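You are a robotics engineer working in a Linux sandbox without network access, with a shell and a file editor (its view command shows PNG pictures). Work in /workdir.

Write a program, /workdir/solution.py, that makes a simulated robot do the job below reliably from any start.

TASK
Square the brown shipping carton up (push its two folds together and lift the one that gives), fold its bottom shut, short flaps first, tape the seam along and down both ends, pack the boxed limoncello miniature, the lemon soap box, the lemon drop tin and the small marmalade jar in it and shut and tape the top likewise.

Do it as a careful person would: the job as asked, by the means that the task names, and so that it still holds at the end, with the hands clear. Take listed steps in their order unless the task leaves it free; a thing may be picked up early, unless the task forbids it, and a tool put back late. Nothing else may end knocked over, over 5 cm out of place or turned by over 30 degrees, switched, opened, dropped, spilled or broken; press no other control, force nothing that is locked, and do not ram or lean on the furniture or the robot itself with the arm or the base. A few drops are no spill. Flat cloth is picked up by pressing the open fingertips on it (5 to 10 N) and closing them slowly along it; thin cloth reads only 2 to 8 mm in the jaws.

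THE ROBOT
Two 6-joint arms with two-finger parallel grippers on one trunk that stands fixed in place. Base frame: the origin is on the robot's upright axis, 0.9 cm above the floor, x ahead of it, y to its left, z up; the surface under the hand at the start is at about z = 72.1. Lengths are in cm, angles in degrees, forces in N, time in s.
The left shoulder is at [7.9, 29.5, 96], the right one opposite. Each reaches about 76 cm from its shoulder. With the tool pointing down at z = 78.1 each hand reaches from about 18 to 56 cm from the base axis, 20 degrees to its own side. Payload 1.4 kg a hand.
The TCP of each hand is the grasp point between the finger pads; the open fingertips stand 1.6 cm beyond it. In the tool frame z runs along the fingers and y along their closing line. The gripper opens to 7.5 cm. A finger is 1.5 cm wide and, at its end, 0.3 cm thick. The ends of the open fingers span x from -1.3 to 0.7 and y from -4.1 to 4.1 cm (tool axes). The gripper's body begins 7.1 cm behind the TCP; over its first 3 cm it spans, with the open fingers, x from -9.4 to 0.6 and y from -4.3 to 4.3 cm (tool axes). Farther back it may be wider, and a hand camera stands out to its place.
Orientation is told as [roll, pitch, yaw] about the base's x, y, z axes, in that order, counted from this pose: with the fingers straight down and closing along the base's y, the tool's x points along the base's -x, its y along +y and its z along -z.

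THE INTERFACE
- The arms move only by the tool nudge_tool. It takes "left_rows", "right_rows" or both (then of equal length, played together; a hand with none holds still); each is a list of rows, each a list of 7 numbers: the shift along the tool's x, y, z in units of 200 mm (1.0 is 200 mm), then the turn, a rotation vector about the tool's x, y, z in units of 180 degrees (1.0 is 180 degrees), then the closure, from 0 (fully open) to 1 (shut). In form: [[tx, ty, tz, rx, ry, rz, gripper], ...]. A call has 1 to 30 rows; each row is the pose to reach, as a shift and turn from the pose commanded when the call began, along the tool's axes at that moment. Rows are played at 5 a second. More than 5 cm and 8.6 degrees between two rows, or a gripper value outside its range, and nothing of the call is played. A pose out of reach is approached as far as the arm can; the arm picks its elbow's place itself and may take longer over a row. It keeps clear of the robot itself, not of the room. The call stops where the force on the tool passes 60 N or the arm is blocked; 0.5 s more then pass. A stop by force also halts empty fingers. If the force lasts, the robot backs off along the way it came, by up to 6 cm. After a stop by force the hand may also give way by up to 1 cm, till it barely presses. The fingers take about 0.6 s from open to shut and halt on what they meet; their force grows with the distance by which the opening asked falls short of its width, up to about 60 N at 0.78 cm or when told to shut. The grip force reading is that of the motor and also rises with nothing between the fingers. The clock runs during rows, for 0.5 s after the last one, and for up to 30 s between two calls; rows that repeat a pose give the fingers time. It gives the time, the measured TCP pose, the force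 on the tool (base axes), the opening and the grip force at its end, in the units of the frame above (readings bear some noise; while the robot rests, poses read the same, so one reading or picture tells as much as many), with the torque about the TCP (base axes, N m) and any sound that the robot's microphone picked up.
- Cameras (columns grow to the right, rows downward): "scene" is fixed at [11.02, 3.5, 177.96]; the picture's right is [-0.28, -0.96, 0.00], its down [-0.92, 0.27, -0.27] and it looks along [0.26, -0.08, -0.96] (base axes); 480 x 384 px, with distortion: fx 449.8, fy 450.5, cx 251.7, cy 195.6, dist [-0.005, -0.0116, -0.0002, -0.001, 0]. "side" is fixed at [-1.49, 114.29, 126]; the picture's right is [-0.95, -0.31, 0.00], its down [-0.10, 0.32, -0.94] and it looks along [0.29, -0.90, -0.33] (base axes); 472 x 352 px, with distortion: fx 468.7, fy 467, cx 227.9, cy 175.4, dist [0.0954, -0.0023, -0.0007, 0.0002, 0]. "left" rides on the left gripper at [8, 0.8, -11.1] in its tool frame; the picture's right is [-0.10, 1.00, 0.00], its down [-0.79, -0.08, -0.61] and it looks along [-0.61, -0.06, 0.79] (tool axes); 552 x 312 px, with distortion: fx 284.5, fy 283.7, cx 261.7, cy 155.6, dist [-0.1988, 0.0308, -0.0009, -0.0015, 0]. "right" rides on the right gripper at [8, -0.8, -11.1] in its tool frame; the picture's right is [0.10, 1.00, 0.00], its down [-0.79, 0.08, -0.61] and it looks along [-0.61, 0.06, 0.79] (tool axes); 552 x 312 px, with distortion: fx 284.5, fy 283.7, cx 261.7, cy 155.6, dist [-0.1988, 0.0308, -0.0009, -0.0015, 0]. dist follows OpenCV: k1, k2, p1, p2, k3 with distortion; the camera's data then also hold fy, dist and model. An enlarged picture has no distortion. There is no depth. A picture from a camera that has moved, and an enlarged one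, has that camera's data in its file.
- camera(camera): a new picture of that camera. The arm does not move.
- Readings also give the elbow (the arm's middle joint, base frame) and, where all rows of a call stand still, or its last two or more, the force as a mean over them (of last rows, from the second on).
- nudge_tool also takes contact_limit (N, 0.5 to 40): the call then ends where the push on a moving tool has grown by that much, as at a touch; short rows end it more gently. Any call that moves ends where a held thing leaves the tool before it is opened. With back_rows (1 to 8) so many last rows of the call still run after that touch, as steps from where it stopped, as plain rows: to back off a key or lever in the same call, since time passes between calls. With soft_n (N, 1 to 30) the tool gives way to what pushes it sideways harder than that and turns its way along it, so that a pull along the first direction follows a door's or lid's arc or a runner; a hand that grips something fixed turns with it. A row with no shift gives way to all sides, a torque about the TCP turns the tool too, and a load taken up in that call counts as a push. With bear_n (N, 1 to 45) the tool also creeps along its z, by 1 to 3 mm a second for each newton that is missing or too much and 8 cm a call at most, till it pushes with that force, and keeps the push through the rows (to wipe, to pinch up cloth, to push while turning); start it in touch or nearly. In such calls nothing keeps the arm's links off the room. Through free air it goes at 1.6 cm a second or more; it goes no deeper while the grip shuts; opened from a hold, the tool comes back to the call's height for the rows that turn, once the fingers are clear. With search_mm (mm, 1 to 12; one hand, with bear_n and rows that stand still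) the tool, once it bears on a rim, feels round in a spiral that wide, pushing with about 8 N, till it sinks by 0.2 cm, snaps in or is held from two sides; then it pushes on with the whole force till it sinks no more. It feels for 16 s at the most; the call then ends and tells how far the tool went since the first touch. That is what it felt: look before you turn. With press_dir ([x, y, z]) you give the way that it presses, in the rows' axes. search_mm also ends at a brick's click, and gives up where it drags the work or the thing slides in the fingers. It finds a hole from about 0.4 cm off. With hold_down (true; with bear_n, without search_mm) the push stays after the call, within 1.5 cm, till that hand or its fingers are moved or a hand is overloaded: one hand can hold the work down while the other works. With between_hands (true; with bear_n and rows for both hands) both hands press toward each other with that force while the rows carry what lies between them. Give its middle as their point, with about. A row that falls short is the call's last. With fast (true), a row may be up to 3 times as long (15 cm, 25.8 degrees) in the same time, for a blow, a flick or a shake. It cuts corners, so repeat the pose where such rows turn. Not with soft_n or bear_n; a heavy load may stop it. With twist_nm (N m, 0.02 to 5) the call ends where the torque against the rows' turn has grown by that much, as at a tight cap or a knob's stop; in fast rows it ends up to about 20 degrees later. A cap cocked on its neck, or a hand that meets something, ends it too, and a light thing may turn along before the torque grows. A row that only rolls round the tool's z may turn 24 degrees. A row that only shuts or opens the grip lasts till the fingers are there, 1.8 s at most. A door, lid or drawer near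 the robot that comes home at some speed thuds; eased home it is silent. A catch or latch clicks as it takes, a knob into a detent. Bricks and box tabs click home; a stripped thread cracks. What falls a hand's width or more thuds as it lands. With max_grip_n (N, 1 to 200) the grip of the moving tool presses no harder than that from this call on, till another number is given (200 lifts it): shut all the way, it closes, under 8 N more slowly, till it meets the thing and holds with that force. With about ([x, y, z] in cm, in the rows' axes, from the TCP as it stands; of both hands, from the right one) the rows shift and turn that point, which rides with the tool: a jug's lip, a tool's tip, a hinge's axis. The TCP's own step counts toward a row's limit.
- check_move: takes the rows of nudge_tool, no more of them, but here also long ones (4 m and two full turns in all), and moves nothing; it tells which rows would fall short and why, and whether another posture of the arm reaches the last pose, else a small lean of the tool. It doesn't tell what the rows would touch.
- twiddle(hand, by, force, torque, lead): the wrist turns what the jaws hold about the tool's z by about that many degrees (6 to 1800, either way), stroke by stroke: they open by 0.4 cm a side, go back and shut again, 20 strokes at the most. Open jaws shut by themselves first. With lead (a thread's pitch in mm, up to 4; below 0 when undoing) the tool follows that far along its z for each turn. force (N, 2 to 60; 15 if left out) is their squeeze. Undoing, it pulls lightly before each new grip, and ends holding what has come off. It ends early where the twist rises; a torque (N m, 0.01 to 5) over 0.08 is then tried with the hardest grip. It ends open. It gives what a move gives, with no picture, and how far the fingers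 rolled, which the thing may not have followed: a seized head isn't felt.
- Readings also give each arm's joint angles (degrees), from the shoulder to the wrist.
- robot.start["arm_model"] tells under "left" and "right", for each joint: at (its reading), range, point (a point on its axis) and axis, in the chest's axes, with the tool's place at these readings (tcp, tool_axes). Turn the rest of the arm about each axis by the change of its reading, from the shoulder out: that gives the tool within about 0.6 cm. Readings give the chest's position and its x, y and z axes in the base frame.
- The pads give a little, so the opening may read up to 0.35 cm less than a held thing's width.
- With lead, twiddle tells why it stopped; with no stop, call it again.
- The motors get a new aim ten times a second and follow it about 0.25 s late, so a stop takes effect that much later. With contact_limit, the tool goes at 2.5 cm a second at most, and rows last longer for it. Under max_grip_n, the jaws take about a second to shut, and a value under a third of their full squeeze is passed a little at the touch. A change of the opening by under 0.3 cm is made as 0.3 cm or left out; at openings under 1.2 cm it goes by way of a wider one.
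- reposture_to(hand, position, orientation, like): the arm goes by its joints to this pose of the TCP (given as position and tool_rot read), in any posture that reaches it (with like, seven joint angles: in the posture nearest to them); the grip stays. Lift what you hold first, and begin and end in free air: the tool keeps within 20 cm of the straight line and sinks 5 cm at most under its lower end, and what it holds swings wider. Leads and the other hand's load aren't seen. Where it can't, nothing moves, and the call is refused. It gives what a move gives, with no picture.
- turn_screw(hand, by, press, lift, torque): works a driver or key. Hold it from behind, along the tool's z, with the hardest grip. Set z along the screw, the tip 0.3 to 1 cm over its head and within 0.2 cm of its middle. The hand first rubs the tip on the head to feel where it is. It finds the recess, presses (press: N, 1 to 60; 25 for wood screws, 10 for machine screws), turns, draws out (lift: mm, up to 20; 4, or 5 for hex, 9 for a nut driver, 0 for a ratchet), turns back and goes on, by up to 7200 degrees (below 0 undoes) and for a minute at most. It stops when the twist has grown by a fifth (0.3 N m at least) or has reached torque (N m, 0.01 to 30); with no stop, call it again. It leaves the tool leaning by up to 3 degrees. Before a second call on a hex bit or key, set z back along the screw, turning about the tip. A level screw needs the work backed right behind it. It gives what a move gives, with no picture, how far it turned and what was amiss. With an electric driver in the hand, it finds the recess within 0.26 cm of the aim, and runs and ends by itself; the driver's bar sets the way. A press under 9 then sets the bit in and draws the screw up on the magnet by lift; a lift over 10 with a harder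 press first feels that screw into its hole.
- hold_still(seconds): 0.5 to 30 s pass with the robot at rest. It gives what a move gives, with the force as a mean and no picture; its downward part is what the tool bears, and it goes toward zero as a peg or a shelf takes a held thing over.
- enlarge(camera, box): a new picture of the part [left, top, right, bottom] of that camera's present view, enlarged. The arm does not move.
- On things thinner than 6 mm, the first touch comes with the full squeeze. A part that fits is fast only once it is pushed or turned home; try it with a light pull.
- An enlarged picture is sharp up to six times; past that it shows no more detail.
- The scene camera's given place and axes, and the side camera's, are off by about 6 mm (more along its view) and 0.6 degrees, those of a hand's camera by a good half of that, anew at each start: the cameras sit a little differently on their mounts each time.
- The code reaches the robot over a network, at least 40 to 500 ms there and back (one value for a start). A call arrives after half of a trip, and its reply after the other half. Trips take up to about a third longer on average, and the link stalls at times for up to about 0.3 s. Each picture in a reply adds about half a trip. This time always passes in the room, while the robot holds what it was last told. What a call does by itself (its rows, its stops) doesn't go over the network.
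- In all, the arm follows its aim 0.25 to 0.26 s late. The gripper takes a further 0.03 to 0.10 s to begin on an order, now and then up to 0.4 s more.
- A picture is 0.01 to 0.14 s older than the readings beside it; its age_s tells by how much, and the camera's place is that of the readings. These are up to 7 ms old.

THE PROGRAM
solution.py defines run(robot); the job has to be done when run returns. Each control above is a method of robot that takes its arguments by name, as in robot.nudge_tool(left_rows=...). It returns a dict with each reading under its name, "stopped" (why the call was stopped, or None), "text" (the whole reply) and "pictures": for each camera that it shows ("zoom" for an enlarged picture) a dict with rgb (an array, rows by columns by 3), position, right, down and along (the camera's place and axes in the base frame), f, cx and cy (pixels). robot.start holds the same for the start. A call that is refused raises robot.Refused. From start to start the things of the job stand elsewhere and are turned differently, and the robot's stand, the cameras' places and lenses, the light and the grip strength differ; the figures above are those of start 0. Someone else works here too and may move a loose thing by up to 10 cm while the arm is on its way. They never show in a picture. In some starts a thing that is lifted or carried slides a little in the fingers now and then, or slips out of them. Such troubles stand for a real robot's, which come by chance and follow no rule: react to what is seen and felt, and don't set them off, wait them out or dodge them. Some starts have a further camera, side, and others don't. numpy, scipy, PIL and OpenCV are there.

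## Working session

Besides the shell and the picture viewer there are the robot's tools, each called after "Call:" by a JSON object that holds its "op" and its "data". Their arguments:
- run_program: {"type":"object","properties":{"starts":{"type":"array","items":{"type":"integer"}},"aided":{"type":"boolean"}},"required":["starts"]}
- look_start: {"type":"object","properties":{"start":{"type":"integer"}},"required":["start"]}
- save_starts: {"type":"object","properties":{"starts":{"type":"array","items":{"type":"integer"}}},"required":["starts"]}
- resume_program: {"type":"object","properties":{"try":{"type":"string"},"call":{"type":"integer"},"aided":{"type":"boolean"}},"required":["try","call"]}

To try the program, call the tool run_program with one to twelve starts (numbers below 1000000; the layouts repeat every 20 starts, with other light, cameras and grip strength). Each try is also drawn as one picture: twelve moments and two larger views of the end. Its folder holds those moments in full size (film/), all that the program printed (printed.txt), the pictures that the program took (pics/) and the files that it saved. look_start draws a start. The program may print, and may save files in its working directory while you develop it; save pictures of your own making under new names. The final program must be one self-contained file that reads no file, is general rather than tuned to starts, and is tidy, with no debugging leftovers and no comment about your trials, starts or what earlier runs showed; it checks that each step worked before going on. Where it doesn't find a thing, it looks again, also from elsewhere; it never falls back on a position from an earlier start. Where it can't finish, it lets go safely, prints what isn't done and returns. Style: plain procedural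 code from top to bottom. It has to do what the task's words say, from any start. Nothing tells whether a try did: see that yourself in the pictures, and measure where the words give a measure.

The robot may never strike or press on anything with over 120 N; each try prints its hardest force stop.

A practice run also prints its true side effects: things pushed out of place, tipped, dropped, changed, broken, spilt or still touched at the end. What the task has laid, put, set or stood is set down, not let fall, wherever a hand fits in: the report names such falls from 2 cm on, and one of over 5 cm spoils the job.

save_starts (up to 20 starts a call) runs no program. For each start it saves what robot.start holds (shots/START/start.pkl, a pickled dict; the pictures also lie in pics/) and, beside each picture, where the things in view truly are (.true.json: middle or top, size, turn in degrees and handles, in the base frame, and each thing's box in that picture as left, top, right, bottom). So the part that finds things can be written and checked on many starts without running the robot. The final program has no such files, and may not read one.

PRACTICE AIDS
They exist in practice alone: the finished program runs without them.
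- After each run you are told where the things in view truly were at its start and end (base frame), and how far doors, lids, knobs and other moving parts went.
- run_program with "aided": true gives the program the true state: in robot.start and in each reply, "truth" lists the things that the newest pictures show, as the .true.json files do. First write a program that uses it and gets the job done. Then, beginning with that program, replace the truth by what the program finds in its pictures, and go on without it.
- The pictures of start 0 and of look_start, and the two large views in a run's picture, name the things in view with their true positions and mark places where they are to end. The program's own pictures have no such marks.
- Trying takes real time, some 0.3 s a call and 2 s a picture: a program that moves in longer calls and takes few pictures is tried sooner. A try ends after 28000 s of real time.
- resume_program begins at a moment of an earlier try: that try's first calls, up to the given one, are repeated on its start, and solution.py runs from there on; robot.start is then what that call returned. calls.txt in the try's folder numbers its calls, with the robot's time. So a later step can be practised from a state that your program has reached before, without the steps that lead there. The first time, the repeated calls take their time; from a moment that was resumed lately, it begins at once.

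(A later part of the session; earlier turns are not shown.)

View /tmp/m160.png

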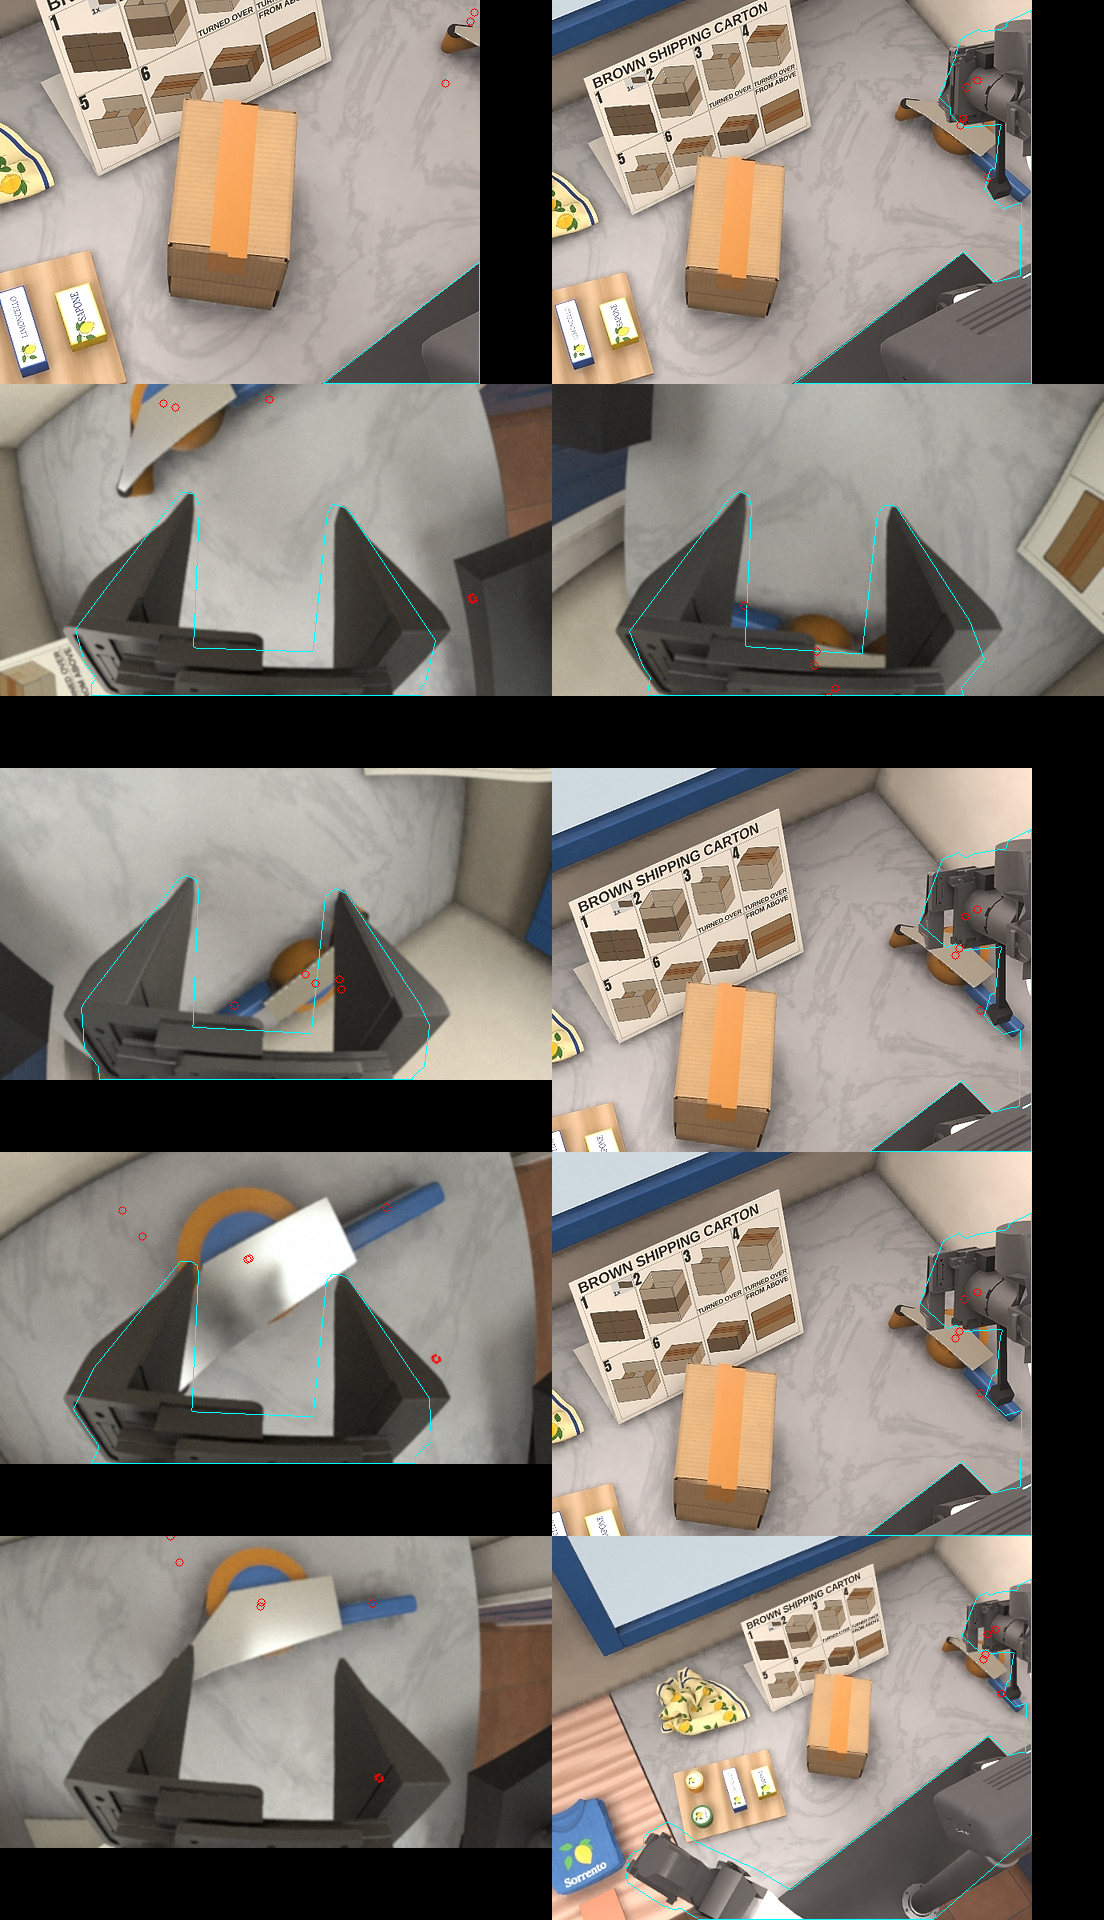

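```bash
cd /workdir && cat src/pack.py src/close.py; tail -60 runs/121_start163/log.txt
```

```text
# ---------------------------------------------------------------- packing

BERTHS = {'limoncello': (-2.6, -4.0), 'soap box': (-5.5, 1.3), 'jar': (1.9, 1.3), 'tin': (-5.0, 1.0)}
STURDY, FRAIL = ('jar', 'tin'), 'limoncello'
PITCHES, TILTS = np.arange(-54, 37, 6), np.arange(-20, 21, 5)


def berth(name):
    """Where in the carton a thing is to lie; the end under the right flap stays free, so that this flap can be creased."""
    K, (along, across) = S['carton'], BERTHS[name]
    level = S['sizes']['soap box'][2] if name == 'tin' else 0
    return pose(at(K, (along, BOARD + level - HEIGHT / 2, across)), rot(UP, heading(K[:3, 0])))


def over_carton(point, margin):
    return (np.abs(at(inv(S['carton']), point)[::2]) < vec(LENGTH, WIDTH) / 2 + margin).all()


def raised(hand, T, rises):
    """Tool poses so far straight above each of these."""
    above = pose(T[..., None, :3, 3] + np.outer(rises, UP), T[..., None, :3, :3])
    return np.where((np.array(rises) > 1)[:, None, None], eased(hand, above), above)


def fitting_opening(name):
    """The widest opening with which the fingers fit in between a box and its neighbours."""
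    width = S['sizes'][name][1]
    room = room_for(S['poses'][name], grid_of((-2, 0, 2), (-width / 2, width / 2), 2), 99, name, 'board')
    return FULL_GAP if name in STURDY else min(width + max(room - 0.3, 1.1), FULL_GAP)


def holds(hand, name, places, pitches, tilts, rises, opening):
    """For each of these poses of a thing and each pitch of the fingers: the merit of the best hold on it, and its tool pose."""
    length, width, height = S['sizes'][name]
    grid = np.stack(np.meshgrid(pitches, tilts, range(0, 360, 15 if length == width else 180), indexing='ij'), -1).reshape(-1, 3)
    R = FINGERS_DOWN @ Rotation.from_euler('yxz', grid, degrees=True).as_matrix()
    tip = np.maximum(min(height - 2.8, 1.3), 0.6 + np.abs(R[:, 2, 1]) * opening / 2)
    overlap = height - tip - np.abs(R[:, 2, 1]) * width / 2
    liking = 3 * np.minimum(overlap - 1.8, 0) - np.abs(grid[:, 0] - 15) / 200 + np.minimum(grid[:, 0] + 20, 0) / 12
    liking -= (grid[:, 1] / 10) ** 2 if opening > width + 1 else np.abs(grid[:, 1]) / 20
    T = np.array(places)[:, None] @ pose(np.outer(tip, UP) - R @ TIP + (R @ vec(0.5, 0, 1.1)) * vec(1, 1, 0), R)
    merit = merits(hand, raised(hand, T.reshape(-1, 4, 4), rises), enough=1.5, opening=opening, boxes=boxes_but(name), touching=True, partner=False)
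    merit = (merit.reshape(T.shape[:2]) + liking).reshape(len(places), len(pitches), -1)
    return merit.max(2), np.take_along_axis(T.reshape(*merit.shape, 4, 4), merit.argmax(2)[..., None, None, None], 2)[:, :, 0]


def best_transfer(hand, name, places, bonus=0.0):
    """The best way for a hand to take a thing to one of these places: merit, the place, and the tool poses at both ends."""
    takes, starts = holds(hand, name, [S['poses'][name]], PITCHES, TILTS, (0, 3, 7), fitting_opening(name))
    many = len(places) > 1
    able = np.argsort(-takes[0])[:4 if many else None]
    puts, ends = holds(hand, name, places, PITCHES[able], (-10, 0, 10) if many else TILTS, (0, 5, 10), S['sizes'][name][1] + 1)
    merit = np.minimum(takes[:, able], puts) + 0.2 * (takes[:, able] + puts) + np.reshape(bonus, (-1, 1))
    i, k = np.unravel_index(merit.argmax(), merit.shape)
    if S.get('verbose'): print('  ', name, hand, 'take %.1f put %.1f pitch %d' % (takes[0, able[k]], puts[i, k], PITCHES[able[k]]))  #dev
    return merit[i, k], places[i], starts[0, able[k]], ends[i, k]


def staging_places(name):
    """Free places for a thing, and how well the right hand could pack it from each."""
    length, width, _ = S['sizes'][name]
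    spots = grid_of(range(24, 60, 3), range(-24, 12, 3), range(0, 1 if length == width else 180, 20))
    spots = spots[(np.linalg.norm(spots[:, :2] - FEET['right'][:2], axis=1) < 53) & (np.linalg.norm(spots[:, :2] - FEET['left'][:2], axis=1) < 64)]
    places, rim = bench_pose(spots), outline(-S['sizes'][name] / 2, S['sizes'][name] / 2)
    room = room_for(places, rim, -1, name, 'board')
    board, half = S['things']['board'][0]
    off_board = box_distance(np.array([at(G, rim) for G in places]), (board, half + 9 * UP))
    places[:, :3, 3] = [underlay(G[:3, 3]) for G in places]
    free = (room > 1.5) & ((off_board.min(1) > 1.5) | (off_board.max(1) < -0.5))
    pitches = PITCHES[np.argsort(-holds('right', name, [berth(name)], PITCHES, TILTS, (0, 5, 10), width + 1)[0][0])[:3]]
    ease = holds('right', name, places[free], pitches, [0], (0, 7), FULL_GAP)[0].max(1) + 0.1 * np.minimum(room[free], 4)
    best = np.argsort(-ease)[:150]
    return places[free][best], 2 * np.minimum(ease[best] - 1.6, 0)


def set_down(hand, name, place, T):
    way = raised(hand, T, (19, 14, 10, 7, 4.5, 2, 0.6, -0.1) if over_carton(place[:3, 3], 0) else (6, 2, 0.6, -0.1))
    if name == 'jar' and over_carton(place[:3, 3], 0):
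        way[:-2, :3, 3] += S['carton'][:3, 0]
    travel(hand, way[0])
    follow(**{hand: way})
    print('gap %.2f' % gap(hand), end=' '); dbg('at', hand, TIP, place)  #dev
    note_thing(name, place)
    release(hand, gap(hand) + 1.2, way[-3::-1])


def exact_size(name):
    """A thing's size to a hair: that at which its likeness peaks in the scene camera's view, where edges look a little drawn in."""
    G, scales = S['poses'][name], np.arange(0.9, 1.111, 0.015)
    view, parts = look('scene', G[:3, 3], 23), LOOKS[name][1 + S['looks'][name]]
    scores = [match(view, name, parts, G[:3, 3], 0.5, 0.05, heading(G[:3, 0]) + vec(-1, 0, 1), [scale])[0] for scale in scales]
    k = np.clip(np.argmax(scores), 3, 11)
    a, b, _ = np.polyfit(scales[k - 3:k + 4], scores[k - 3:k + 4], 2)
    return GOODS[name] * np.clip(1.012 * -b / (2 * a), 0.92, 1.08) if max(scores) > ALIKE[name] and a < 0 else S['sizes'][name]


def squeeze(hand, name):
    """Closes on a thing. The force limit is passed at the touch, so on the frail box the jaws are only asked a little past its width."""
    for opening in S['sizes'][name][1] - vec(0.32, 0.45) if name == FRAIL else [0]:
        grip(1, **{hand: fitting_opening(name)})
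        grip(8, {'max_grip_n': 12 if name in STURDY else 7.8}, **{hand: opening})
        if grip_force(hand) > 3:
            break


def transfer(hand, name, place, start, end, wary):
    """Takes a thing up and sets it down elsewhere; tells whether it did."""
    (length, width, height), G = S['sizes'][name], S['poses'][name]
    travel(hand, eased(hand, shifted(start, 4 * UP) @ pose((0, 0, -4))), FULL_GAP)
    if not see_close(hand, name) and wary:
        return False
    start, G = S['poses'][name] @ inv(G) @ start, S['poses'][name]
    grip(1, **{hand: fitting_opening(name)})
    astride = follow(hindrance=1.3, **{hand: raised(hand, start, (6, 3.5, 0, 0))})
    if astride:
        squeeze(hand, name)
    print('   grip %.2f/%.0f' % (gap(hand), grip_force(hand)), end=' '); dbg('at', hand, TIP, S['poses'][name], ' ')  #dev
    if not (astride and 0.75 < gap(hand) / width < 1.2 + 0.3 * (name in STURDY)):
        release(hand, FULL_GAP, raised(hand, start, (3, 7)))
        return False
    del S['things'][name]
    S['taken'] = hand, name, G, start
    S['held'][hand] = np.array([(*at(inv(start) @ G, (x * (length - width) / 2, 0, height / 2)), 0.6 * width) for x in (-1, 0, 1)])
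    move(speed=8, **{hand: list(raised(hand, start, (3, 7)))})
    set_down(hand, name, place, end)
    return True


def shoves(name):
    """For each way to push a thing low on its side: the thing's poses, and the places of the fingertip."""
    G, size = S['poses'][name], S['sizes'][name]
    for turn in range(0, 360, 30 if size[0] == size[1] else 90):
        F, (depth, span) = G @ pose(R=rot(UP, turn)), size[:2] if turn % 180 == 0 else size[1::-1]
        for offset, distance in itertools.product([0.01] + [span / 2 - 1.4, 1.4 - span / 2] * int(span > 7), (2.5, 4, 6)):
            pivot = -size[:2] @ size[:2] / 14.5 / offset
            way = [turned(F, at(F, (0, pivot, 0)), UP, math.degrees(t * distance / (pivot - offset))) for t in (0, 0, 0, 0.5, 1, 1)]
            yield np.array(way) @ inv(F) @ G, [at(T, (-depth / 2 - off, offset, z)) for T, off, z in zip(way, (1.4, 1.4, 0.3, 0.3, 0.3, 1), (6, 1, 1, 1, 1, 6))]


def shove(name):
    """A fingertip pushes or turns a thing, if it can be taken better after that; tells whether it did."""
    size, (ways, points) = S['sizes'][name], map(np.array, zip(*shoves(name)))
    places = np.array([ways[0, 0], *ways[:, -1]])
    ease = np.max([np.maximum(holds(hand, name, places, PITCHES, TILTS, (0, 7), FULL_GAP)[0].max(1),
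                              -np.linalg.norm(places[:, :3, 3] - FEET[hand], axis=1) / 3) for hand in HANDS], 0)
    gain = ease[1:] - ease[0] + np.minimum(room_for(ways[:, -1], outline(-size / 2, size / 2), -1, name, 'board') - 0.5, 0)
    turns, plans = slanted(range(0, 360, 15), range(8, 66, 8), range(0, 360, 30)), []
    for i, hand in itertools.product(np.argsort(-gain)[:10], HANDS):
        paths = placed(points[i], turns)
        k, merit = choose(hand, paths, gain[i], 1, opening=0.1, touching=True, partner=False, boxes=boxes_but(name) + [(ways[i] @ pose(size * UP / 2), size / 2)])
        plans.append((merit, hand, paths[k], ways[i, -1]))
    merit, hand, path, goal = max(plans, key=lambda plan: plan[0])
    print('   shove', name, hand, '%.1f' % merit, fm(goal[:2, 3] - ways[0, 0, :2, 3]), '%.0f' % apart(goal, ways[0, 0])[1])  #dev
    if merit < 1.6:
        return False
    travel(hand, path[0], 0.1)
    follow(4, **{hand: path[1:]})
    note_thing(name, goal)
    return True


def find_fallen(name):
    """Finds a thing that has slipped out of a hand; tells whether it lies in the carton."""
    hand = S['taken'][0]
    below = at(measured(hand), TIP)
    release(hand, S['sizes'][name][1] + 1.2, raised(hand, measured(hand), (3, 6)))
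    if over_carton(below, -2):
        return True
    note_thing(name, pose(underlay(below)))
    try:
        see_thing(name, 28)
    except Failed:
        if not over_carton(below, 5):
            raise
        return True
    return False


def pack_thing(name):
    """The right hand packs a thing; if it can't take it well where it lies, the thing is first laid elsewhere."""
    for attempt in range(8):
        see_carton()
        for neighbour in (good for good in GOODS if good in S['poses'] and good != name):
            glance_at(neighbour)
        see_thing(name)
        if name == FRAIL:
            S['sizes'][name] = exact_size(name)
            print('   width %.2f true %.2f' % (S['sizes'][name][1], max(TRUTH['boxed limoncello miniature']['size']) / 3 if TRUTH else 0))  #dev
        hand, (merit, *plan) = 'right', best_transfer('right', name, [berth(name)])
        direct = merit > -0.1 - 0.3 * attempt
        if not direct:
            places, ease = staging_places(name)
            hand, (merit, *plan) = max(((h, best_transfer(h, name, places, ease)) for h in HANDS), key=lambda way: way[1][0])
        try:
            if merit < -0.8 - 0.3 * attempt and shove(name):
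                continue
            if transfer(hand, name, *plan, attempt < 3) and direct:
                look('right'); true_good(name, True)  #dev
                return
        except Slipped:
            if find_fallen(name):
                return
    raise Failed('the %s cannot be packed' % name)


def pack_goods():
    stand_carton('top')
    flaps = [(wall, 'top') for wall in SHORT]
    for _ in range(2):
        if max(S['folds'].get(flap, 0) for flap in flaps) > -12:
            push_flaps(SHORT, 'top', -55)
            see_carton(flaps=flaps)
    shift_carton('top', free_place(vec(43, -28, -80), (4, 4, 8)))
    for name in BERTHS:
        if name in S['poses']:
            pack_thing(name)
            S['poses'].pop(name)
            S['things'].pop(name, None)
# ---------------------------------------------------------------- shutting an end

def taping_place(end):
    """A place for the carton where the gun has a clear run over it, passing just in front of the left arm that holds it."""
    places = grid_of(range(32, 56), range(-36, -3), (4, 7))
    away = places[:, :2] - FEET['left'][:2]
    places[:, 2] += np.degrees(np.arctan2(away[:, 1], away[:, 0]))
    gun = [(25, 0, 17), (-34, 0, 12) if end == 'bottom' else (19, 0, 8)]
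    merit = roominess(places, np.vstack([STANDING_OUTLINE, gun]), [0] * len(STANDING_OUTLINE) + [50, 50])
    merit -= np.maximum(np.linalg.norm(away, axis=1) - 60, 0) / 3 + np.linalg.norm((places - (45, -15, -46)) / (12, 12, 20), axis=1)
    stations = [gun_over(end, *place) for place in ((-3 - END_WALL, -4), (-END_WALL, 1), (END_WALL, 1), (END_WALL, -LEGS[end]))] + [cutting(end, 26)]
    paths = standing(end, places)[:, None] @ inv(S['carton']) @ stations @ GUN_GRIP
    return places[choose('right', paths, merit, 4, opening=GUN_HANDLE, boxes=boxes_but('carton', 'gun'), partner=False)[0]]


def free_place(liked, leeway):
    """The place for the carton that is nearest to the liked one and leaves it room."""
    places = liked + grid_of(range(-12, 13), range(-20, 21), range(-12, 13, 4))
    return places[np.argmax(roominess(places) - np.linalg.norm((places - liked) / leeway, axis=1))]


def least_fold(flaps):
    return min(S['folds'].get(flap, 0) for flap in flaps)


def fold_short_flaps(end, angle):
    """Bends the two flaps a little, each by itself, and then pushes both in so far; if they jam, one after the other."""
    flaps, jammed = [(wall, end) for wall in SHORT], False
    enough = dict.fromkeys(flaps, resting_angle(angle) - 13)
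    for _ in range(8):
        flap, (propped, _) = sorted(flaps, key=lambda f: least_fold([f]) - enough[f])
        if least_fold([flap]) > enough[flap]:
            return
        if least_fold([flap]) < 13:
            bend(flap)
        elif push_flaps(SHORT, end, angle, propped if jammed else None):
            enough.update(dict.fromkeys([flap] if jammed else flaps, 42))
        else:
            jammed = True
        see_carton(flaps=[f for f in flaps if not 35 < least_fold([f]) < 50])
    raise Failed('the short %s flaps do not stay folded' % end)


def fold_long_flaps(end):
    for _ in range(6):
        wall, propped = sorted(LONG, key=lambda w: least_fold([(w, end)]))
        if least_fold([(wall, end)]) > 38:
            return
        push_flaps(LONG, end, 88, propped)
        see_carton(flaps=[(wall, end), (propped, end)])
    raise Failed('the long %s flaps do not stay folded' % end)


def shut_bottom():
    stand_carton('bottom')
    if least_fold([(wall, 'bottom') for wall in LONG]) < 13:
        shift_carton('bottom', taping_place('bottom'))
        fold_short_flaps('bottom', 118)
        for wall in SHORT:
            crease((wall, 'bottom'), 158)
            see_carton()
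        shift_carton('bottom', taping_place('bottom'))
    fold_long_flaps('bottom')


def shut_top():
    """The goods leave room to crease only one short flap; the other is held down while the first long flap goes over it."""
    for _ in range(3):
        if least_fold([('front', 'top')]) < 13:
            shift_carton('top', free_place(vec(42, -18, -83), (4, 6, 8)))
            fold_short_flaps('top', 108)
            crease(('right', 'top'), 158)
            see_carton()
            bend_over(('front', 'top'), 52, ('left', 'top'))
            see_carton(flaps=[('front', 'top')])
    if least_fold([('back', 'top')]) < 13:
        shift_carton('top', taping_place('top'))
    fold_long_flaps('top')


def tape_end(end):
    """Tapes the seam, unless a whole run of the gun has been heard already, and looks whether the tape holds."""
    if S['taped'] != end:
        if least_fold([(wall, end) for wall in LONG]) == 90 and not tape_shows(end):
            see_carton(flaps=[(wall, end) for wall in LONG])
        shift_carton(end, taping_place(end), 2.5)
        fold_long_flaps(end)
        take_gun()
        S['taped'] = end if tape_seam(end) else None
        park('left')
        lay_gun()
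        see_carton()
    if not (S['taped'] and tape_shows(end)):
        S['taped'] = None
        raise Failed('the tape does not hold the %s shut' % end)
    look_at_legs(end)  #dev
CHECKPOINT 5 call 729 clock 1534.2
[748] carry r 2.4 0-9 to (42 -18 -83): (41 -18 -84) a87  sh0.66 | a88 
[758] bend 60: (41 -18 -84) a87 (-26 30) sh0.61 | a87 lt=-26 rt=28
[768] bend 53: (41 -19 -84) a88 (24 30) sh0.57 | a87 lt=24 rt=28
[806] pair (3 -0 4 -1 5 1) 16/16: (41 -18 -84) a87 (65 61) sh0.66 | a88 lt=59 rt=60
[814] crease r 3.2/2.1: (41 -18 -84) a87  sh0.58 | a88 lt=59 rt=73
[840] bend: (40 -19 -85) a87 (9) sh0.72 | a87 ft=9 lt=91 rt=73
[848] crease r 3.3/2.1: (40 -19 -85) a87  sh0.73 | a87 lt=88 rt=77
[876] bend: (40 -19 -85) a87 (14) sh0.73 | a87 ft=14 lt=94 rt=77
[895] carry r 2.4 0-9 to (47 -17 -45): (47 -16 -46) a88  sh0.74 | a88 lt=88 rt=77
[920] front (14 0 14 0) 5/16: (47 -16 -45) a88 (2 12) sh0.76 | a89 bt=2 ft=13 rt=77
[944] front (14 0 14 0) 5/16: (47 -16 -45) a89 (3 12) sh0.75 | a90 bt=2 ft=12 lt=80 rt=77
[966] front (14 0 14 0) 5/16: (47 -16 -45) a89 (2 11) sh0.74 | a90 bt=2 ft=12 lt=79 rt=77
[990] front (14 0 14 0) 5/16: (47 -16 -45) a89 (3 11) sh0.75 | a90 bt=2 ft=12 lt=78 rt=77
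[1014] front (14 0 14 0) 5/16: (47 -16 -45) a90 (3 11) sh0.74 | a90 bt=2 ft=12 lt=78 rt=77
[1038] front (14 0 14 0) 5/16: (47 -16 -45) a90 (3 11) sh0.73 | a90 bt=2 ft=12 lt=77 rt=77
Trouble: the long top flaps do not stay folded
   FAILED [1038] fold_long_flaps:2156 < shut_top:2183
[1046] take_stock: (47 -16 -45) a90 (11 3) sh0.74 | a90 bt=2 ft=12 lt=77 rt=77
[1065] carry r 2.3 0-9 to (42 -18 -83): (42 -18 -83) a90  sh0.55 | a90 ft=5 lt=60 rt=77
[1073] crease r 3.2/2.1: (42 -18 -83) a90  sh0.57 | a90 ft=5 lt=60 rt=79
[1094] bend: (42 -18 -83) a88 (23) sh0.57 | a87 bt=-2 ft=23 lt=90 rt=79
[1115] carry r 2.4 0-9 to (47 -17 -45): (48 -16 -46) a88  sh0.55 WIDE6 | a87 bt=-1 lt=88 rt=79
[1140] front (14 0 14 0) 5/16: (48 -16 -45) a89 (2 17) sh0.75 | a90 bt=2 ft=18 rt=80
[1165] front (14 0 14 0) 6/16: (48 -16 -45) a89 (6 17) sh0.77 | a90 bt=5 ft=18 rt=80
[1192] front (14 0 14 0) 6/16: (48 -16 -45) a89 (9 17) sh0.73 | a90 bt=8 ft=18 rt=81
[1217] front (14 0 14 0) 5/15: (48 -16 -45) a89 (10 17) sh0.71 | a90 bt=10 ft=18 rt=81
[1240] front (14 0 14 0) 5/15: (48 -16 -45) a89 (11 17) sh0.72 | a90 bt=10 ft=18 rt=81
[1265] front (14 0 14 0) 5/15: (48 -16 -45) a89 (11 17) sh0.67 | a90 bt=10 ft=18 rt=81
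Trouble: the long top flaps do not stay folded
   FAILED [1265] fold_long_flaps:2156 < shut_top:2183
[1273] take_stock: (48 -16 -45) a89 (17 11) sh0.70 | a90 bt=10 ft=18 rt=81
[1296] front (14 0 14 0) 5/15: (48 -16 -45) a89 (11 17) sh0.71 | a90 bt=10 ft=18 rt=81
[1321] front (14 0 14 0) 5/15: (48 -16 -45) a89 (11 17) sh0.69 | a90 bt=10 ft=18 rt=81
[1344] front (14 0 14 0) 5/15: (48 -16 -45) a89 (11 17) sh0.68 | a90 bt=10 ft=18 rt=81
[1367] front (14 0 14 0) 5/15: (48 -16 -45) a89 (11 17) sh0.72 | a90 bt=10 ft=18 rt=81
[1390] front (14 0 14 0) 5/15: (48 -16 -45) a89 (11 17) sh0.70 | a90 bt=10 ft=18 rt=81
[1413] front (14 0 14 0) 5/15: (48 -16 -45) a89 (11 17) sh0.72 | a90 bt=10 ft=18 rt=81
Trouble: the long top flaps do not stay folded
   FAILED [1413] fold_long_flaps:2156 < shut_top:2183
[1421] take_stock: (48 -16 -45) a89 (17 11) sh0.69 | a90 bt=10 ft=18 rt=81
[1444] front (14 0 14 0) 5/15: (48 -16 -45) a89 (11 17) sh0.69 | a90 bt=10 ft=18 rt=81
[1467] front (14 -0 14 0) 5/15: (48 -16 -45) a89 (12 17) sh0.70 | a90 bt=11 ft=18 rt=81
[1492] front (14 0 14 0) 5/15: (48 -16 -45) a89 (12 17) sh0.70 | a90 bt=11 ft=18 rt=81
[1515] front (14 0 14 0) 5/15: (48 -16 -45) a89 (12 17) sh0.70 | a90 bt=11 ft=18 rt=81
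[1540] front (14 0 14 0) 5/15: (48 -16 -45) a89 (12 17) sh0.70 | a90 bt=11 ft=18 rt=81
[1565] front (14 0 14 0) 5/15: (48 -16 -45) a89 (12 17) sh0.68 | a90 bt=11 ft=18 rt=81
Trouble: the long top flaps do not stay folded
   FAILED [1565] fold_long_flaps:2156 < shut_top:2183
[1573] take_stock: (48 -16 -45) a89 (17 12) sh0.70 | a90 bt=11 ft=18 rt=81
[1598] front (14 0 14 0) 5/15: (48 -16 -45) a89 (12 17) sh0.68 | a90 bt=11 ft=18 rt=81
[1621] front (14 0 14 0) 5/15: (48 -16 -45) a89 (12 17) sh0.69 | a90 bt=11 ft=18 rt=81
[1646] front (14 0 14 0) 5/15: (48 -16 -45) a89 (12 17) sh0.70 | a90 bt=11 ft=18 rt=81
[1671] front (14 0 14 0) 5/15: (48 -16 -45) a89 (12 17) sh0.69 | a90 bt=11 ft=18 rt=81
[1694] front (14 0 14 0) 5/15: (48 -16 -45) a89 (12 17) sh0.69 | a90 bt=11 ft=18 rt=81
[1719] front (14 0 14 0) 5/15: (48 -16 -45) a89 (12 17) sh0.69 | a90 bt=11 ft=18 rt=81
Trouble: the long top flaps do not stay folded
   FAILED [1719] fold_long_flaps:2156 < shut_top:2183
[1727] take_stock: (48 -16 -45) a89 (17 12) sh0.71 | a90 bt=11 ft=18 rt=81
Not done: fold the top shut, tape the top, put the tape gun back
```

```bash
cd /workdir && grep -n "^def \|^[A-Z_, ]* = " src/handle.py; sed -n '/^def bend(/,/^def push_flaps/p' src/handle.py; sed -n '/^def crease/,$p' src/handle.py
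```

```text
3:SHORT, LONG = ('left', 'right'), ('front', 'back')
4:FLAP_GAP, DROOP = 3.5, 7
5:STANDING_OUTLINE = outline((-LENGTH / 2, -WIDTH / 2), (LENGTH / 2, WIDTH / 2))
8:def resting(K, angle=90.0, folds=None):
14:def standing(end, place):
19:def carton_place():
23:def roominess(places, points=STANDING_OUTLINE, overhang=0):
29:def fit_carton(view, guess, spread, angle_spread, flaps):
42:def agreement(view, state):
49:def brownest_place(view, near):
62:def see_carton(spread=1.5, angle_spread=2.0, flaps=()):
76:                K = pose(middle + 2.5 * wide * dice.normal(size=3), rot(UP, 35 * wide * dice.normal()) @ K[:3, :3])
91:def surroundings(states, handled=()):
99:def flap_grips(flap, bent=0.0):
107:def carton_way(K, goal, lift):
115:        R = between(K, swung, slide)[:3, :3] @ swung[:3, :3].T @ between(swung, goal, k / 9)[:3, :3]
120:def plan_carry(K, goal, flaps, opening):
132:        R = exact[:, np.clip(np.arange(10), first, last), :3, :3]
144:def carry_carton(goals, flaps):
166:def slide_carton(goal):
182:def shift_carton(end, place, leeway=1.0):
194:def gripping(turns, push):
199:def lay_carton():
201:    K = S['carton']
230:def stand_carton(end):
233:        K = S['carton']
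248:def flap_point(flap, angle, along, radius, side=1.0):
253:def best_hand(paths, bonus=0.0, enough=2.0, hands=HANDS, **settings):
261:def with_flap(flap, angle):
265:def bend_paths(flap, angle):
275:def bend_along(hand, path):
286:def bend(flap):
299:def bend_over(flap, angle, short):
322:def resting_angle(angle):
327:def push_flaps(walls, end, angle, propped=None):
345:        F = panels(S['carton'], S['angle'], {flap: (hand in flaps) * np.interp(done, (0, 1), (now[hand] - 10 * sense, angle))})[flap][0]
383:def crease(flap, angle):
393:                    R = axes(-UP, np.cross(UP, side * inward)) @ rot((1, 0, 0), lean) @ rot((0, 1, 0), tilt)
402:    T = placed(flap_point(flap, angle, along, radius, 0.4), path[0][:3, :3], TIP + (0, side * opening / 2, 0))
410:def seam_point(end, along, rise=0.0):
def bend(flap):
    """A hand takes a flap by its faces and turns it in about its crease, as far as there is room."""
    for angle in (60, 53, 46):
        paths, bonus, states = bend_paths(flap, angle)
        hand, k, merit = best_hand(paths, bonus, opening=FLAP_GAP, **surroundings(states))
        if merit > bonus[k] - 1:
            break
    bend_along(hand, paths[k])
    S['did'] += ' %d' % angle  #dev
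    note_carton(*states[-1])
    park(hand)


def bend_over(flap, angle, short):
    """The left hand pushes a short flap level and holds it there, while the right hand bends a long flap over it."""
    now, places = S['folds'][short], (-2, 0, 2)
    note_carton(*with_flap(short, 95))
    paths, bonus, states = bend_paths(flap, angle)
    turns = slanted(range(0, 360, 15), (16, 24, 32, 40, 48), range(0, 360, 20))
    pins = np.concatenate([placed([flap_point(short, 95, along, 4.8)] * len(states), turns) for along in places])
    pair = choose_pair({'left': pins, 'right': paths}, {'left': -2 * pins[:, 0, 2, 2], 'right': bonus}, opening=FLAP_GAP, touching=True,
                       **surroundings(states, [short]))
    along = at(inv(panels(S['carton'], S['angle'])[short][0]) @ pair['left'][0], TIP)[0]
    way = placed([flap_point(short, a, along, 4.8) for a in np.linspace(now - 20, 100, 8)], pair['left'][0, :3, :3])
    note_carton(*with_flap(short, now))
    travel('left', way[0], 0.1)
    follow(left=way[1:])
    note_carton(*states[0])
    bend_along('right', pair['right'])
    note_carton(*states[-1])
    park('right')
    move(speed=5, left=[way[-3], way[-3] @ pose((0, 0, -8))])
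    note_carton(*with_flap(short, 84))
    park('left')


def resting_angle(angle):
    """How far a flap stays bent after it has been bent so far."""
    return 0.6 * angle - 5 * np.sign(angle)


def push_flaps(walls, end, angle, propped=None):
def crease(flap, angle):
    """The open jaws go down over a bent flap and its wall and press the two together."""
    now, radius = S['folds'][flap], 4.6
    angles = [now - 25, now, 100, 125]
    inward = panels(S['carton'], S['angle'])[flap[0]][0][:3, 2]
    paths, spots, bonus = [], [], []
    for side in (1, -1):
        for along in (-4.5, -3, -1.5, 0, 1.5, 3, 4.5):
            for tilt in range(-30, 31, 5):
                for lean in (-8, 0, 8):
                    R = axes(-UP, np.cross(UP, side * inward)) @ rot((1, 0, 0), lean) @ rot((0, 1, 0), tilt)
                    spots.append((side, along))
                    paths.append(placed([flap_point(flap, a, along, radius) for a in angles], R, TIP + (0, side * 3.9, 0)))
                    bonus.append(-abs(tilt) / 30 - abs(lean) / 10)
    hand, k, _ = best_hand(paths, np.array(bonus), opening=FULL_GAP, touching=True, **surroundings([with_flap(flap, max(a, now)) for a in angles], [flap]))
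    path, (side, along) = list(paths[k]), spots[k]
    travel(hand, path[0], FULL_GAP)
    move(speed=4, **{hand: [pressing(hand, T, (-5 * (a > now) * UP, TIP)) for T, a in zip(path[1:], angles[1:])]})
    opening = radius * math.sin(math.radians(angle)) + BOARD
    T = placed(flap_point(flap, angle, along, radius, 0.4), path[0][:3, :3], TIP + (0, side * opening / 2, 0))
    move(speed=3, gaps={hand: opening}, wait=4, **{hand: pressing(hand, T, (-4 * UP, TIP))})
    shot(None, 16); S['did'] = 'crease %s %.1f/%.1f' % (hand[0], gap(hand), opening)  #dev
    move(speed=3, gaps={hand: FULL_GAP}, **{hand: path[-1]})
    move(speed=8, **{hand: shifted(path[-1], 10 * UP)})
    note_carton(*with_flap(flap, resting_angle(angle)))


def seam_point(end, along, rise=0.0):
    return at(S['carton'], (along, ENDS[end] * (HEIGHT / 2 + BOARD / 2 + rise), 0))
```

```bash
cd /workdir && sed -n '248,285p;327,381p' src/handle.py; grep -n -B12 -A12 "held thing left" runs/121_start163/log.txt; grep -c "held thing left" runs/1[012]*_start*/log.txt | grep -v ":0"
```

```text
def flap_point(flap, angle, along, radius, side=1.0):
    """A point just off the outer face (with side -1, the inner one) of a flap that stands at this angle."""
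    return at(panels(S['carton'], S['angle'], {flap: angle})[flap][0], (along, ENDS[flap[1]] * (radius - FLAP / 2), -0.48 * side))


def best_hand(paths, bonus=0.0, enough=2.0, hands=HANDS, **settings):
    """The hand that can best follow one of these paths, that path's number and its merit; the other hand is parked."""
    picks = {hand: choose(hand, np.array(paths), bonus, enough, partner=False, **settings) for hand in hands}
    hand = max(hands, key=lambda h: picks[h][1])
    park(other(hand))
    return hand, *picks[hand]


def with_flap(flap, angle):
    return S['carton'], S['angle'], {**S['folds'], flap: angle}


def bend_paths(flap, angle):
    """The ways for a hand to take a flap and bend it, how they are liked, and the carton's states along them."""
    now, rest = S['folds'].get(flap, 0.0), resting_angle(angle)
    states = [with_flap(flap, a) for a in (now, *np.linspace(now, angle, 5), rest, rest)]
    turns = [panels(*state)[flap][0] @ inv(panels(*states[0])[flap][0]) @ S['carton'] for state in states]
    grips = flap_grips(flap)
    paths = [[T @ shifted(G, 4.5 * out * (k in (0, 7))) for k, T in enumerate(turns)] for G, out, _ in grips]
    return np.array(paths), np.array([liking / 3 for _, _, liking in grips]), states


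def bend_along(hand, path):
    travel(hand, path[0], FLAP_GAP)
    move(speed=6, **{hand: path[1]})
    grip(wait=5, **{hand: 0})
    move(speed=6, turn_speed=25, wait=2, **{hand: list(path[2:6])})
    shot(None, 16); S['did'] = 'bend'  #dev
    move(speed=6, turn_speed=25, **{hand: path[6]})
    grip(**{hand: FLAP_GAP})
    move(speed=8, **{hand: path[7]})


def push_flaps(walls, end, angle, propped=None):
    """The closed fingers push two opposite flaps in or out, or one while the other's wall is propped; tells whether they gave.

    A short flap and its prop are pushed near the carton's two sharp corners, which squares it and lets the flap pass the long walls."""
    squaring, sense, most = propped in SHORT, np.sign(angle), 14 if propped else 9
    walls = dict(zip(HANDS, sorted(walls, key=lambda wall: -panels(S['carton'])[wall][0][1, 3])))
    flaps = {hand: (wall, end) for hand, wall in walls.items() if wall != propped}
    now = {hand: S['folds'].get(flaps.get(hand), 0.0) for hand in HANDS}

    def points(hand, first, last, count):
        if hand not in flaps:
            return [flap_point((propped, end), 0, 5.5 * squaring, -2, sense * (1 if count > 1 else 5))] * count
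        return [flap_point(flaps[hand], a, 2.5 * squaring, np.interp(a, (-10, 10, 60, 95), (4.8, 5.8, 5.8, 4.8)), sense)
                for a in np.linspace(first, last, count)]

    def directions(hand, done):
        """The way through the flap and the way along it to its edge."""
        flap = walls[hand], end
        F = panels(S['carton'], S['angle'], {flap: (hand in flaps) * np.interp(done, (0, 1), (now[hand] - 10 * sense, angle))})[flap][0]
        return np.array([sense * F[:3, 2], ENDS[end] * F[:3, 1]])

    states = [(S['carton'], S['angle'], {**S['folds'], **{flap: now[hand] + t * (angle - now[hand]) for hand, flap in flaps.items()}})
              for t in (0, *np.linspace(0, 1, 6))]
    turns = slanted(range(0, 360, 15), (8, 16, 24, 32, 40, 48, 56, 64), range(0, 360, 20))
    paths = {hand: placed(points(hand, now[hand] - 22 * sense, 0, 1) + points(hand, now[hand], angle, 6), turns) for hand in HANDS}
    liking = {hand: -2 * turns[:, 2, 2] - 3 * np.clip(turns[:, :, 0] @ directions(hand, 0.2)[0] - 0.2, 0, 0.3) for hand in HANDS}
    paths = choose_pair(paths, liking, opening=0.1, touching=True, **surroundings(states, flaps.values()))
    for hand in HANDS:
        travel(hand, paths[hand][0], 0.1)
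    count, push, k = 5 + int(max(abs(angle - now[hand]) for hand in flaps) / 9), dict.fromkeys(flaps, np.zeros(2)), 0
    ways = {hand: points(hand, now[hand] - 10 * sense, angle, count) for hand in HANDS}
    peak = np.zeros(2)  #dev
    for _ in range(5 * count):
        i = min(k, count - 1)
        frames = {hand: directions(hand, i / (count - 1)) for hand in HANDS}
        forces = {hand: push[hand] @ frames[hand] for hand in flaps}
        for hand in walls.keys() - flaps:
            forces[hand] = frames[hand][0] * max(-forces[other(hand)] @ frames[hand][0], squaring * push[other(hand)][0])
        move(speed=6, **{hand: pressing(hand, placed(ways[hand][i], paths[hand][0, :3, :3]), (forces[hand], TIP)) for hand in HANDS})
        short = {hand: frames[hand] @ (ways[hand][i] - at(measured(hand), TIP)) for hand in flaps}
        peak = np.max([peak, *np.abs(list(push.values()))], 0)  #dev
        k += all(short[hand][0] <= 0.7 and (abs(short[hand][1]) < 1.2 or abs(push[hand][1]) == 6) for hand in flaps)
        if k == count + 2 or any(short[hand][0] > 0.7 and push[hand][0] == most for hand in flaps):
            break
        for hand, (behind, low) in short.items():
            push[hand] = np.clip(push[hand] * (1, 0.9) + (2.5 * behind, 2 * (low - np.clip(low, -0.4, 0.4))), (0, -6), (most, 6))
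    shot(seam_point(end, 0, 3), 16); S['did'] = '%s %s %d/%d' % (propped or 'pair', fm([*np.ravel(list(push.values())), *peak], 0), k, count + 2)  #dev
    reached = {hand: np.interp(k, (1, count), (now[hand] - 10 * sense, angle)) for hand in flaps}
    rest = {hand: sense * max(sense * now[hand], sense * resting_angle(reached[hand])) for hand in flaps}
    move(speed=8, **{hand: list(placed(points(hand, reached[hand], rest[hand] - 20 * sense, 8), paths[hand][0, :3, :3]))
                     if hand in flaps else paths[hand][0] for hand in HANDS})
    note_carton(S['carton'], S['angle'], {**S['folds'], **{flap: rest[hand] for hand, flap in flaps.items()}})
    park(*HANDS)
    return k >= count

8-   squaring place (46 -18 -116) 7.4 room 2.5; now (44 -19 -112) 6.9
9-[116] push_folds: (43 -24 -110) a31  sh0.91 | a31 
10-[128] overbend: (45 -18 -110) a85  sh0.79 | a85 
11-[139] overbend: (45 -18 -110) a90  sh0.78 | a89 
12-CHECKPOINT 2 call 140 clock 470.2
13-[156] carry r 1.1 2-8 to (45 -18 -125): (44 -17 -122) a85  sh0.66 | a86 
14-[175] carry r 0.3 0-9 to (45 -15 -45): (45 -16 -44) a85  sh0.74 | a84 
15-[185] bend 53: (45 -16 -44) a85 (25 2) sh0.74 | a84 lb=24 rb=1
16-[195] bend 60: (45 -15 -45) a86 (25 30) sh0.72 | a86 lb=24 rb=28
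17-[225] pair (9 0 9 0 9 0) 9/17: (45 -15 -45) a87  sh0.68 | a86 
18-[251] right (1 0 4 0) 15/15: (45 -15 -44) a90 (67) sh0.69 WIDE2 | a90 lb=64
19-[275] left (4 0 4 0) 15/15: (45 -16 -39) a90 (67 66) sh0.65 | a90 lb=64 rb=64
20:   [278] stopped in row 4 (right hand): the held thing left the tool; the commanded pose is now the measured one
21-[284] crease r 1.9/2.1: (44 -15 -41) a88  sh0.62 | a87 lb=103
22-[292] crease r 2.0/2.1: (45 -16 -36) a88  sh0.64 | a88 rb=83
23-[311] carry r 1.8 0-9 to (45 -15 -45): (45 -16 -46) a88  sh0.63 | a88 rb=83
24-[341] back (7 0 8 1) 16/16: (45 -15 -46) a88 (46 -0) sh0.61 | a87 bb=-1 fb=46
25-[382] front (7 3 8 3) 16/16: (44 -16 -47) a87 (48 46) sh0.56 WIDE6 | a87 bb=47 fb=46
26-CHECKPOINT 3 call 383 clock 843.7
27-   gun move [ 0.  0. 40.] room 17.7
28-   close gun 0.52 (0.2 -0.3) 1
29-   close gun 0.71 (0.2 -0.2) 0
30-   gun grip 2.18
31-   hold 2.9 share 0.83 aim 11.8 real 5.5 (49 37 76 28 84 -7)
32-   hold 2.5 share 0.98 aim 7.2 real 5.6 (29 49 65 34 36 -12)
--
57-   soap box left take 2.0 put 2.0 pitch 0
58-   soap box right take -1.2 put -0.8 pitch -48
59-   close soap box 0.83 (0.0 0.2) 0
60-   grip 4.76/7 at l (0.63 -0.04 0.34)(-1 1 -0) gap 4.76 at l (0.53 0.02 0.53)(0 -0 -0)
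61-[634] pack_thing: (43 -28 -80) a88  sh0.73 | a88 
62-   soap box right take 1.9 put 0.6 pitch 18
63-   close soap box 0.82 (-0.2 0.3) 0
64-   grip 4.73/6 at r (0.90 0.02 0.80)(-2 -2 3) gap 4.73 at r (-0.76 0.02 1.04)(-3 -1 2)
65-   true soap box (40.6 -23.4 73.2) in carton (-5.1 -4.5 1.2) tilt 0 age 0
66-[663] pack_thing: (43 -28 -80) a88  sh0.71 | a88 
67-   jar right take 0.8 put 0.7 pitch -12
68-   close jar 0.71 (0.2 0.3) 8
69:   grip 5.67/15 at r (0.16 -0.22 0.79)(2 1 1)    [676] heard: thud | stopped in row 30 (right hand): the held thing left the tool; the commanded pose is now the measured one
70-[682] pack_thing: (43 -28 -80) a88  sh0.73 | a87 
71-   tin right take -0.4 put -4.5 pitch -42
72-   tin left take 1.7 put 1.9 pitch 24
73-   tin right take -0.4 put -0.2 pitch -42
74-   close tin 0.82 (0.2 0.2) 1
75-   grip 5.54/8 at l (-0.88 -0.21 0.54)(2 -2 1) gap 5.54 at l (0.54 0.76 0.79)(-2 3 3)
76-[704] pack_thing: (43 -28 -80) a88  sh0.73 | a87 
77-   tin right take 2.1 put 1.0 pitch 6
78-   close tin 0.86 (0.0 0.3) 0
79-   grip 5.46/16 at r (0.15 -0.72 0.52)(1 0 0) gap 5.46 at r (-0.69 -0.23 0.83)(-1 0 -0)
80-   true tin (40.7 -23.7 76.0) in carton (-4.8 -1.7 1.1) tilt 0 age 0
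81-CHECKPOINT 5 call 729 clock 1534.2
runs/104_start103/log.txt:1
runs/104_start104/log.txt:1
runs/107_start107/log.txt:2
runs/107_start109/log.txt:2
runs/107_start110/log.txt:3
runs/107_start112/log.txt:1
runs/107_start113/log.txt:1
runs/107_start114/log.txt:1
runs/107_start115/log.txt:1
runs/107_start116/log.txt:1
runs/107_start117/log.txt:1
runs/110_start120/log.txt:1
runs/110_start121/log.txt:1
runs/110_start125/log.txt:1
runs/110_start126/log.txt:1
runs/110_start128/log.txt:4
runs/110_start130/log.txt:1
runs/110_start131/log.txt:4
runs/110_start135/log.txt:1
runs/110_start137/log.txt:1
runs/116_start149/log.txt:1
runs/116_start153/log.txt:1
runs/116_start154/log.txt:2
runs/116_start155/log.txt:2
runs/116_start156/log.txt:1
runs/116_start157/log.txt:2
runs/121_start160/log.txt:1
runs/121_start163/log.txt:2
runs/121_start164/log.txt:1
runs/121_start165/log.txt:1
runs/121_start166/log.txt:1
runs/121_start169/log.txt:1
runs/121_start170/log.txt:1
runs/121_start171/log.txt:3
runs/121_start178/log.txt:2
```

```bash
cd /workdir && sed -n '/^def choose_pair/,$p' src/plan.py; sed -n '/^def slanted/,/^def choose_pair/p' src/plan.py; grep -n "^LENGTH\|^BOARD\|FLAP" src/base.py src/plan.py | head
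```

```text
def choose_pair(paths, bonus, enough=1.5, **settings):
    """The best two paths to be played together, one of each hand's."""
    best = {}
    for hand in HANDS:
        merit = merits(hand, paths[hand], bonus[hand], enough, partner=False, **settings)
        order = np.argsort(-merit)[:max(1, np.sum(merit > merit.max() - 4))]
        order = order[np.unique(np.geomspace(1, len(order), 70).astype(int) - 1)]
        best[hand] = paths[hand][order], merit[order]
    free = pairs_apart(best['left'][0], best['right'][0], settings['opening'])
    total = best['left'][1][:, None] + best['right'][1] + np.minimum(free, 5) + 3 * np.minimum(free - 3.5, 0)
    pair = {hand: best[hand][0][k] for hand, k in zip(HANDS, np.unravel_index(total.argmax(), total.shape))}
    for h in HANDS: dbg_choice(h, pair[h], dict(settings, partner=False))  #dev
    if S.get('verbose', 0) > 1: print('   apart %.1f' % arms_apart(*pair.values()).min())  #dev
    return pair
def slanted(azimuths, leans, rolls):
    """All hand rotations with the fingers leaning so far from straight down toward these headings, and so rolled."""
    grid = np.stack(np.meshgrid(azimuths, -np.asarray(leans, float), rolls, indexing='ij'), -1).reshape(-1, 3)
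    return Rotation.from_euler('ZYZ', grid, degrees=True).as_matrix() @ FINGERS_DOWN


def placed(points, R, spot=TIP):
    """Tool poses that put a spot of the hand at these points; for a stack of rotations, one row of poses for each."""
    R = R[:, None] if R.ndim == 3 else R
    return pose(np.asarray(points, float) - R @ np.asarray(spot, float), R)


def merits(hand, paths, bonus=0.0, enough=2.5, **settings):
    """How well each of these paths (paths x poses x 4 x 4) keeps clear of things and of the joints' ends."""
    room = solve_arm(hand, paths)[1].min(1)
    able = room > 3
    free = np.full(len(paths), -99.0)
    if able.any():
        free[able] = clearance(hand, paths[able], **settings)[1].min(1)
    least = np.minimum(free, room / 6)
    return np.minimum(least, enough) + 3 * np.minimum(least - 0.5, 0) + 0.05 * np.minimum(free, 6) + 0.01 * np.minimum(room, 30) + bonus


def choose(hand, paths, bonus=0.0, enough=2.5, **settings):
    """Which of these paths is the best, and its merit."""
    merit = merits(hand, paths, bonus, enough, **settings)
    k = np.argmax(merit)
    dbg_choice(hand, paths[k], settings)  #dev
    return k, merit[k]


def pairs_apart(lefts, rights, opening):
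    """The least distance between the two arms, for each of the left paths with each of the right; the fingers may come nearer."""
    (ours, radii), (theirs, _) = balls_as_read('left', lefts, opening), balls_as_read('right', rights, opening)
    radii, theirs = np.float32(radii - 0.8 * (np.arange(len(radii)) < PALM)), np.float32(theirs)
    return np.array([(ball_distances(balls, theirs) - (radii + radii[:, None])).reshape(len(rights), -1).min(1) for balls in np.float32(ours)])


def choose_pair(paths, bonus, enough=1.5, **settings):
src/plan.py:3:LENGTH, WIDTH, HEIGHT, BOARD, FLAP = 22.0, 15.0, 10.1, 0.35, 7.55
src/plan.py:20:            boxes[wall, end] = (hinge @ pose((0, s * FLAP / 2, 0)), vec(span - BOARD, FLAP / 2, BOARD / 2))
```

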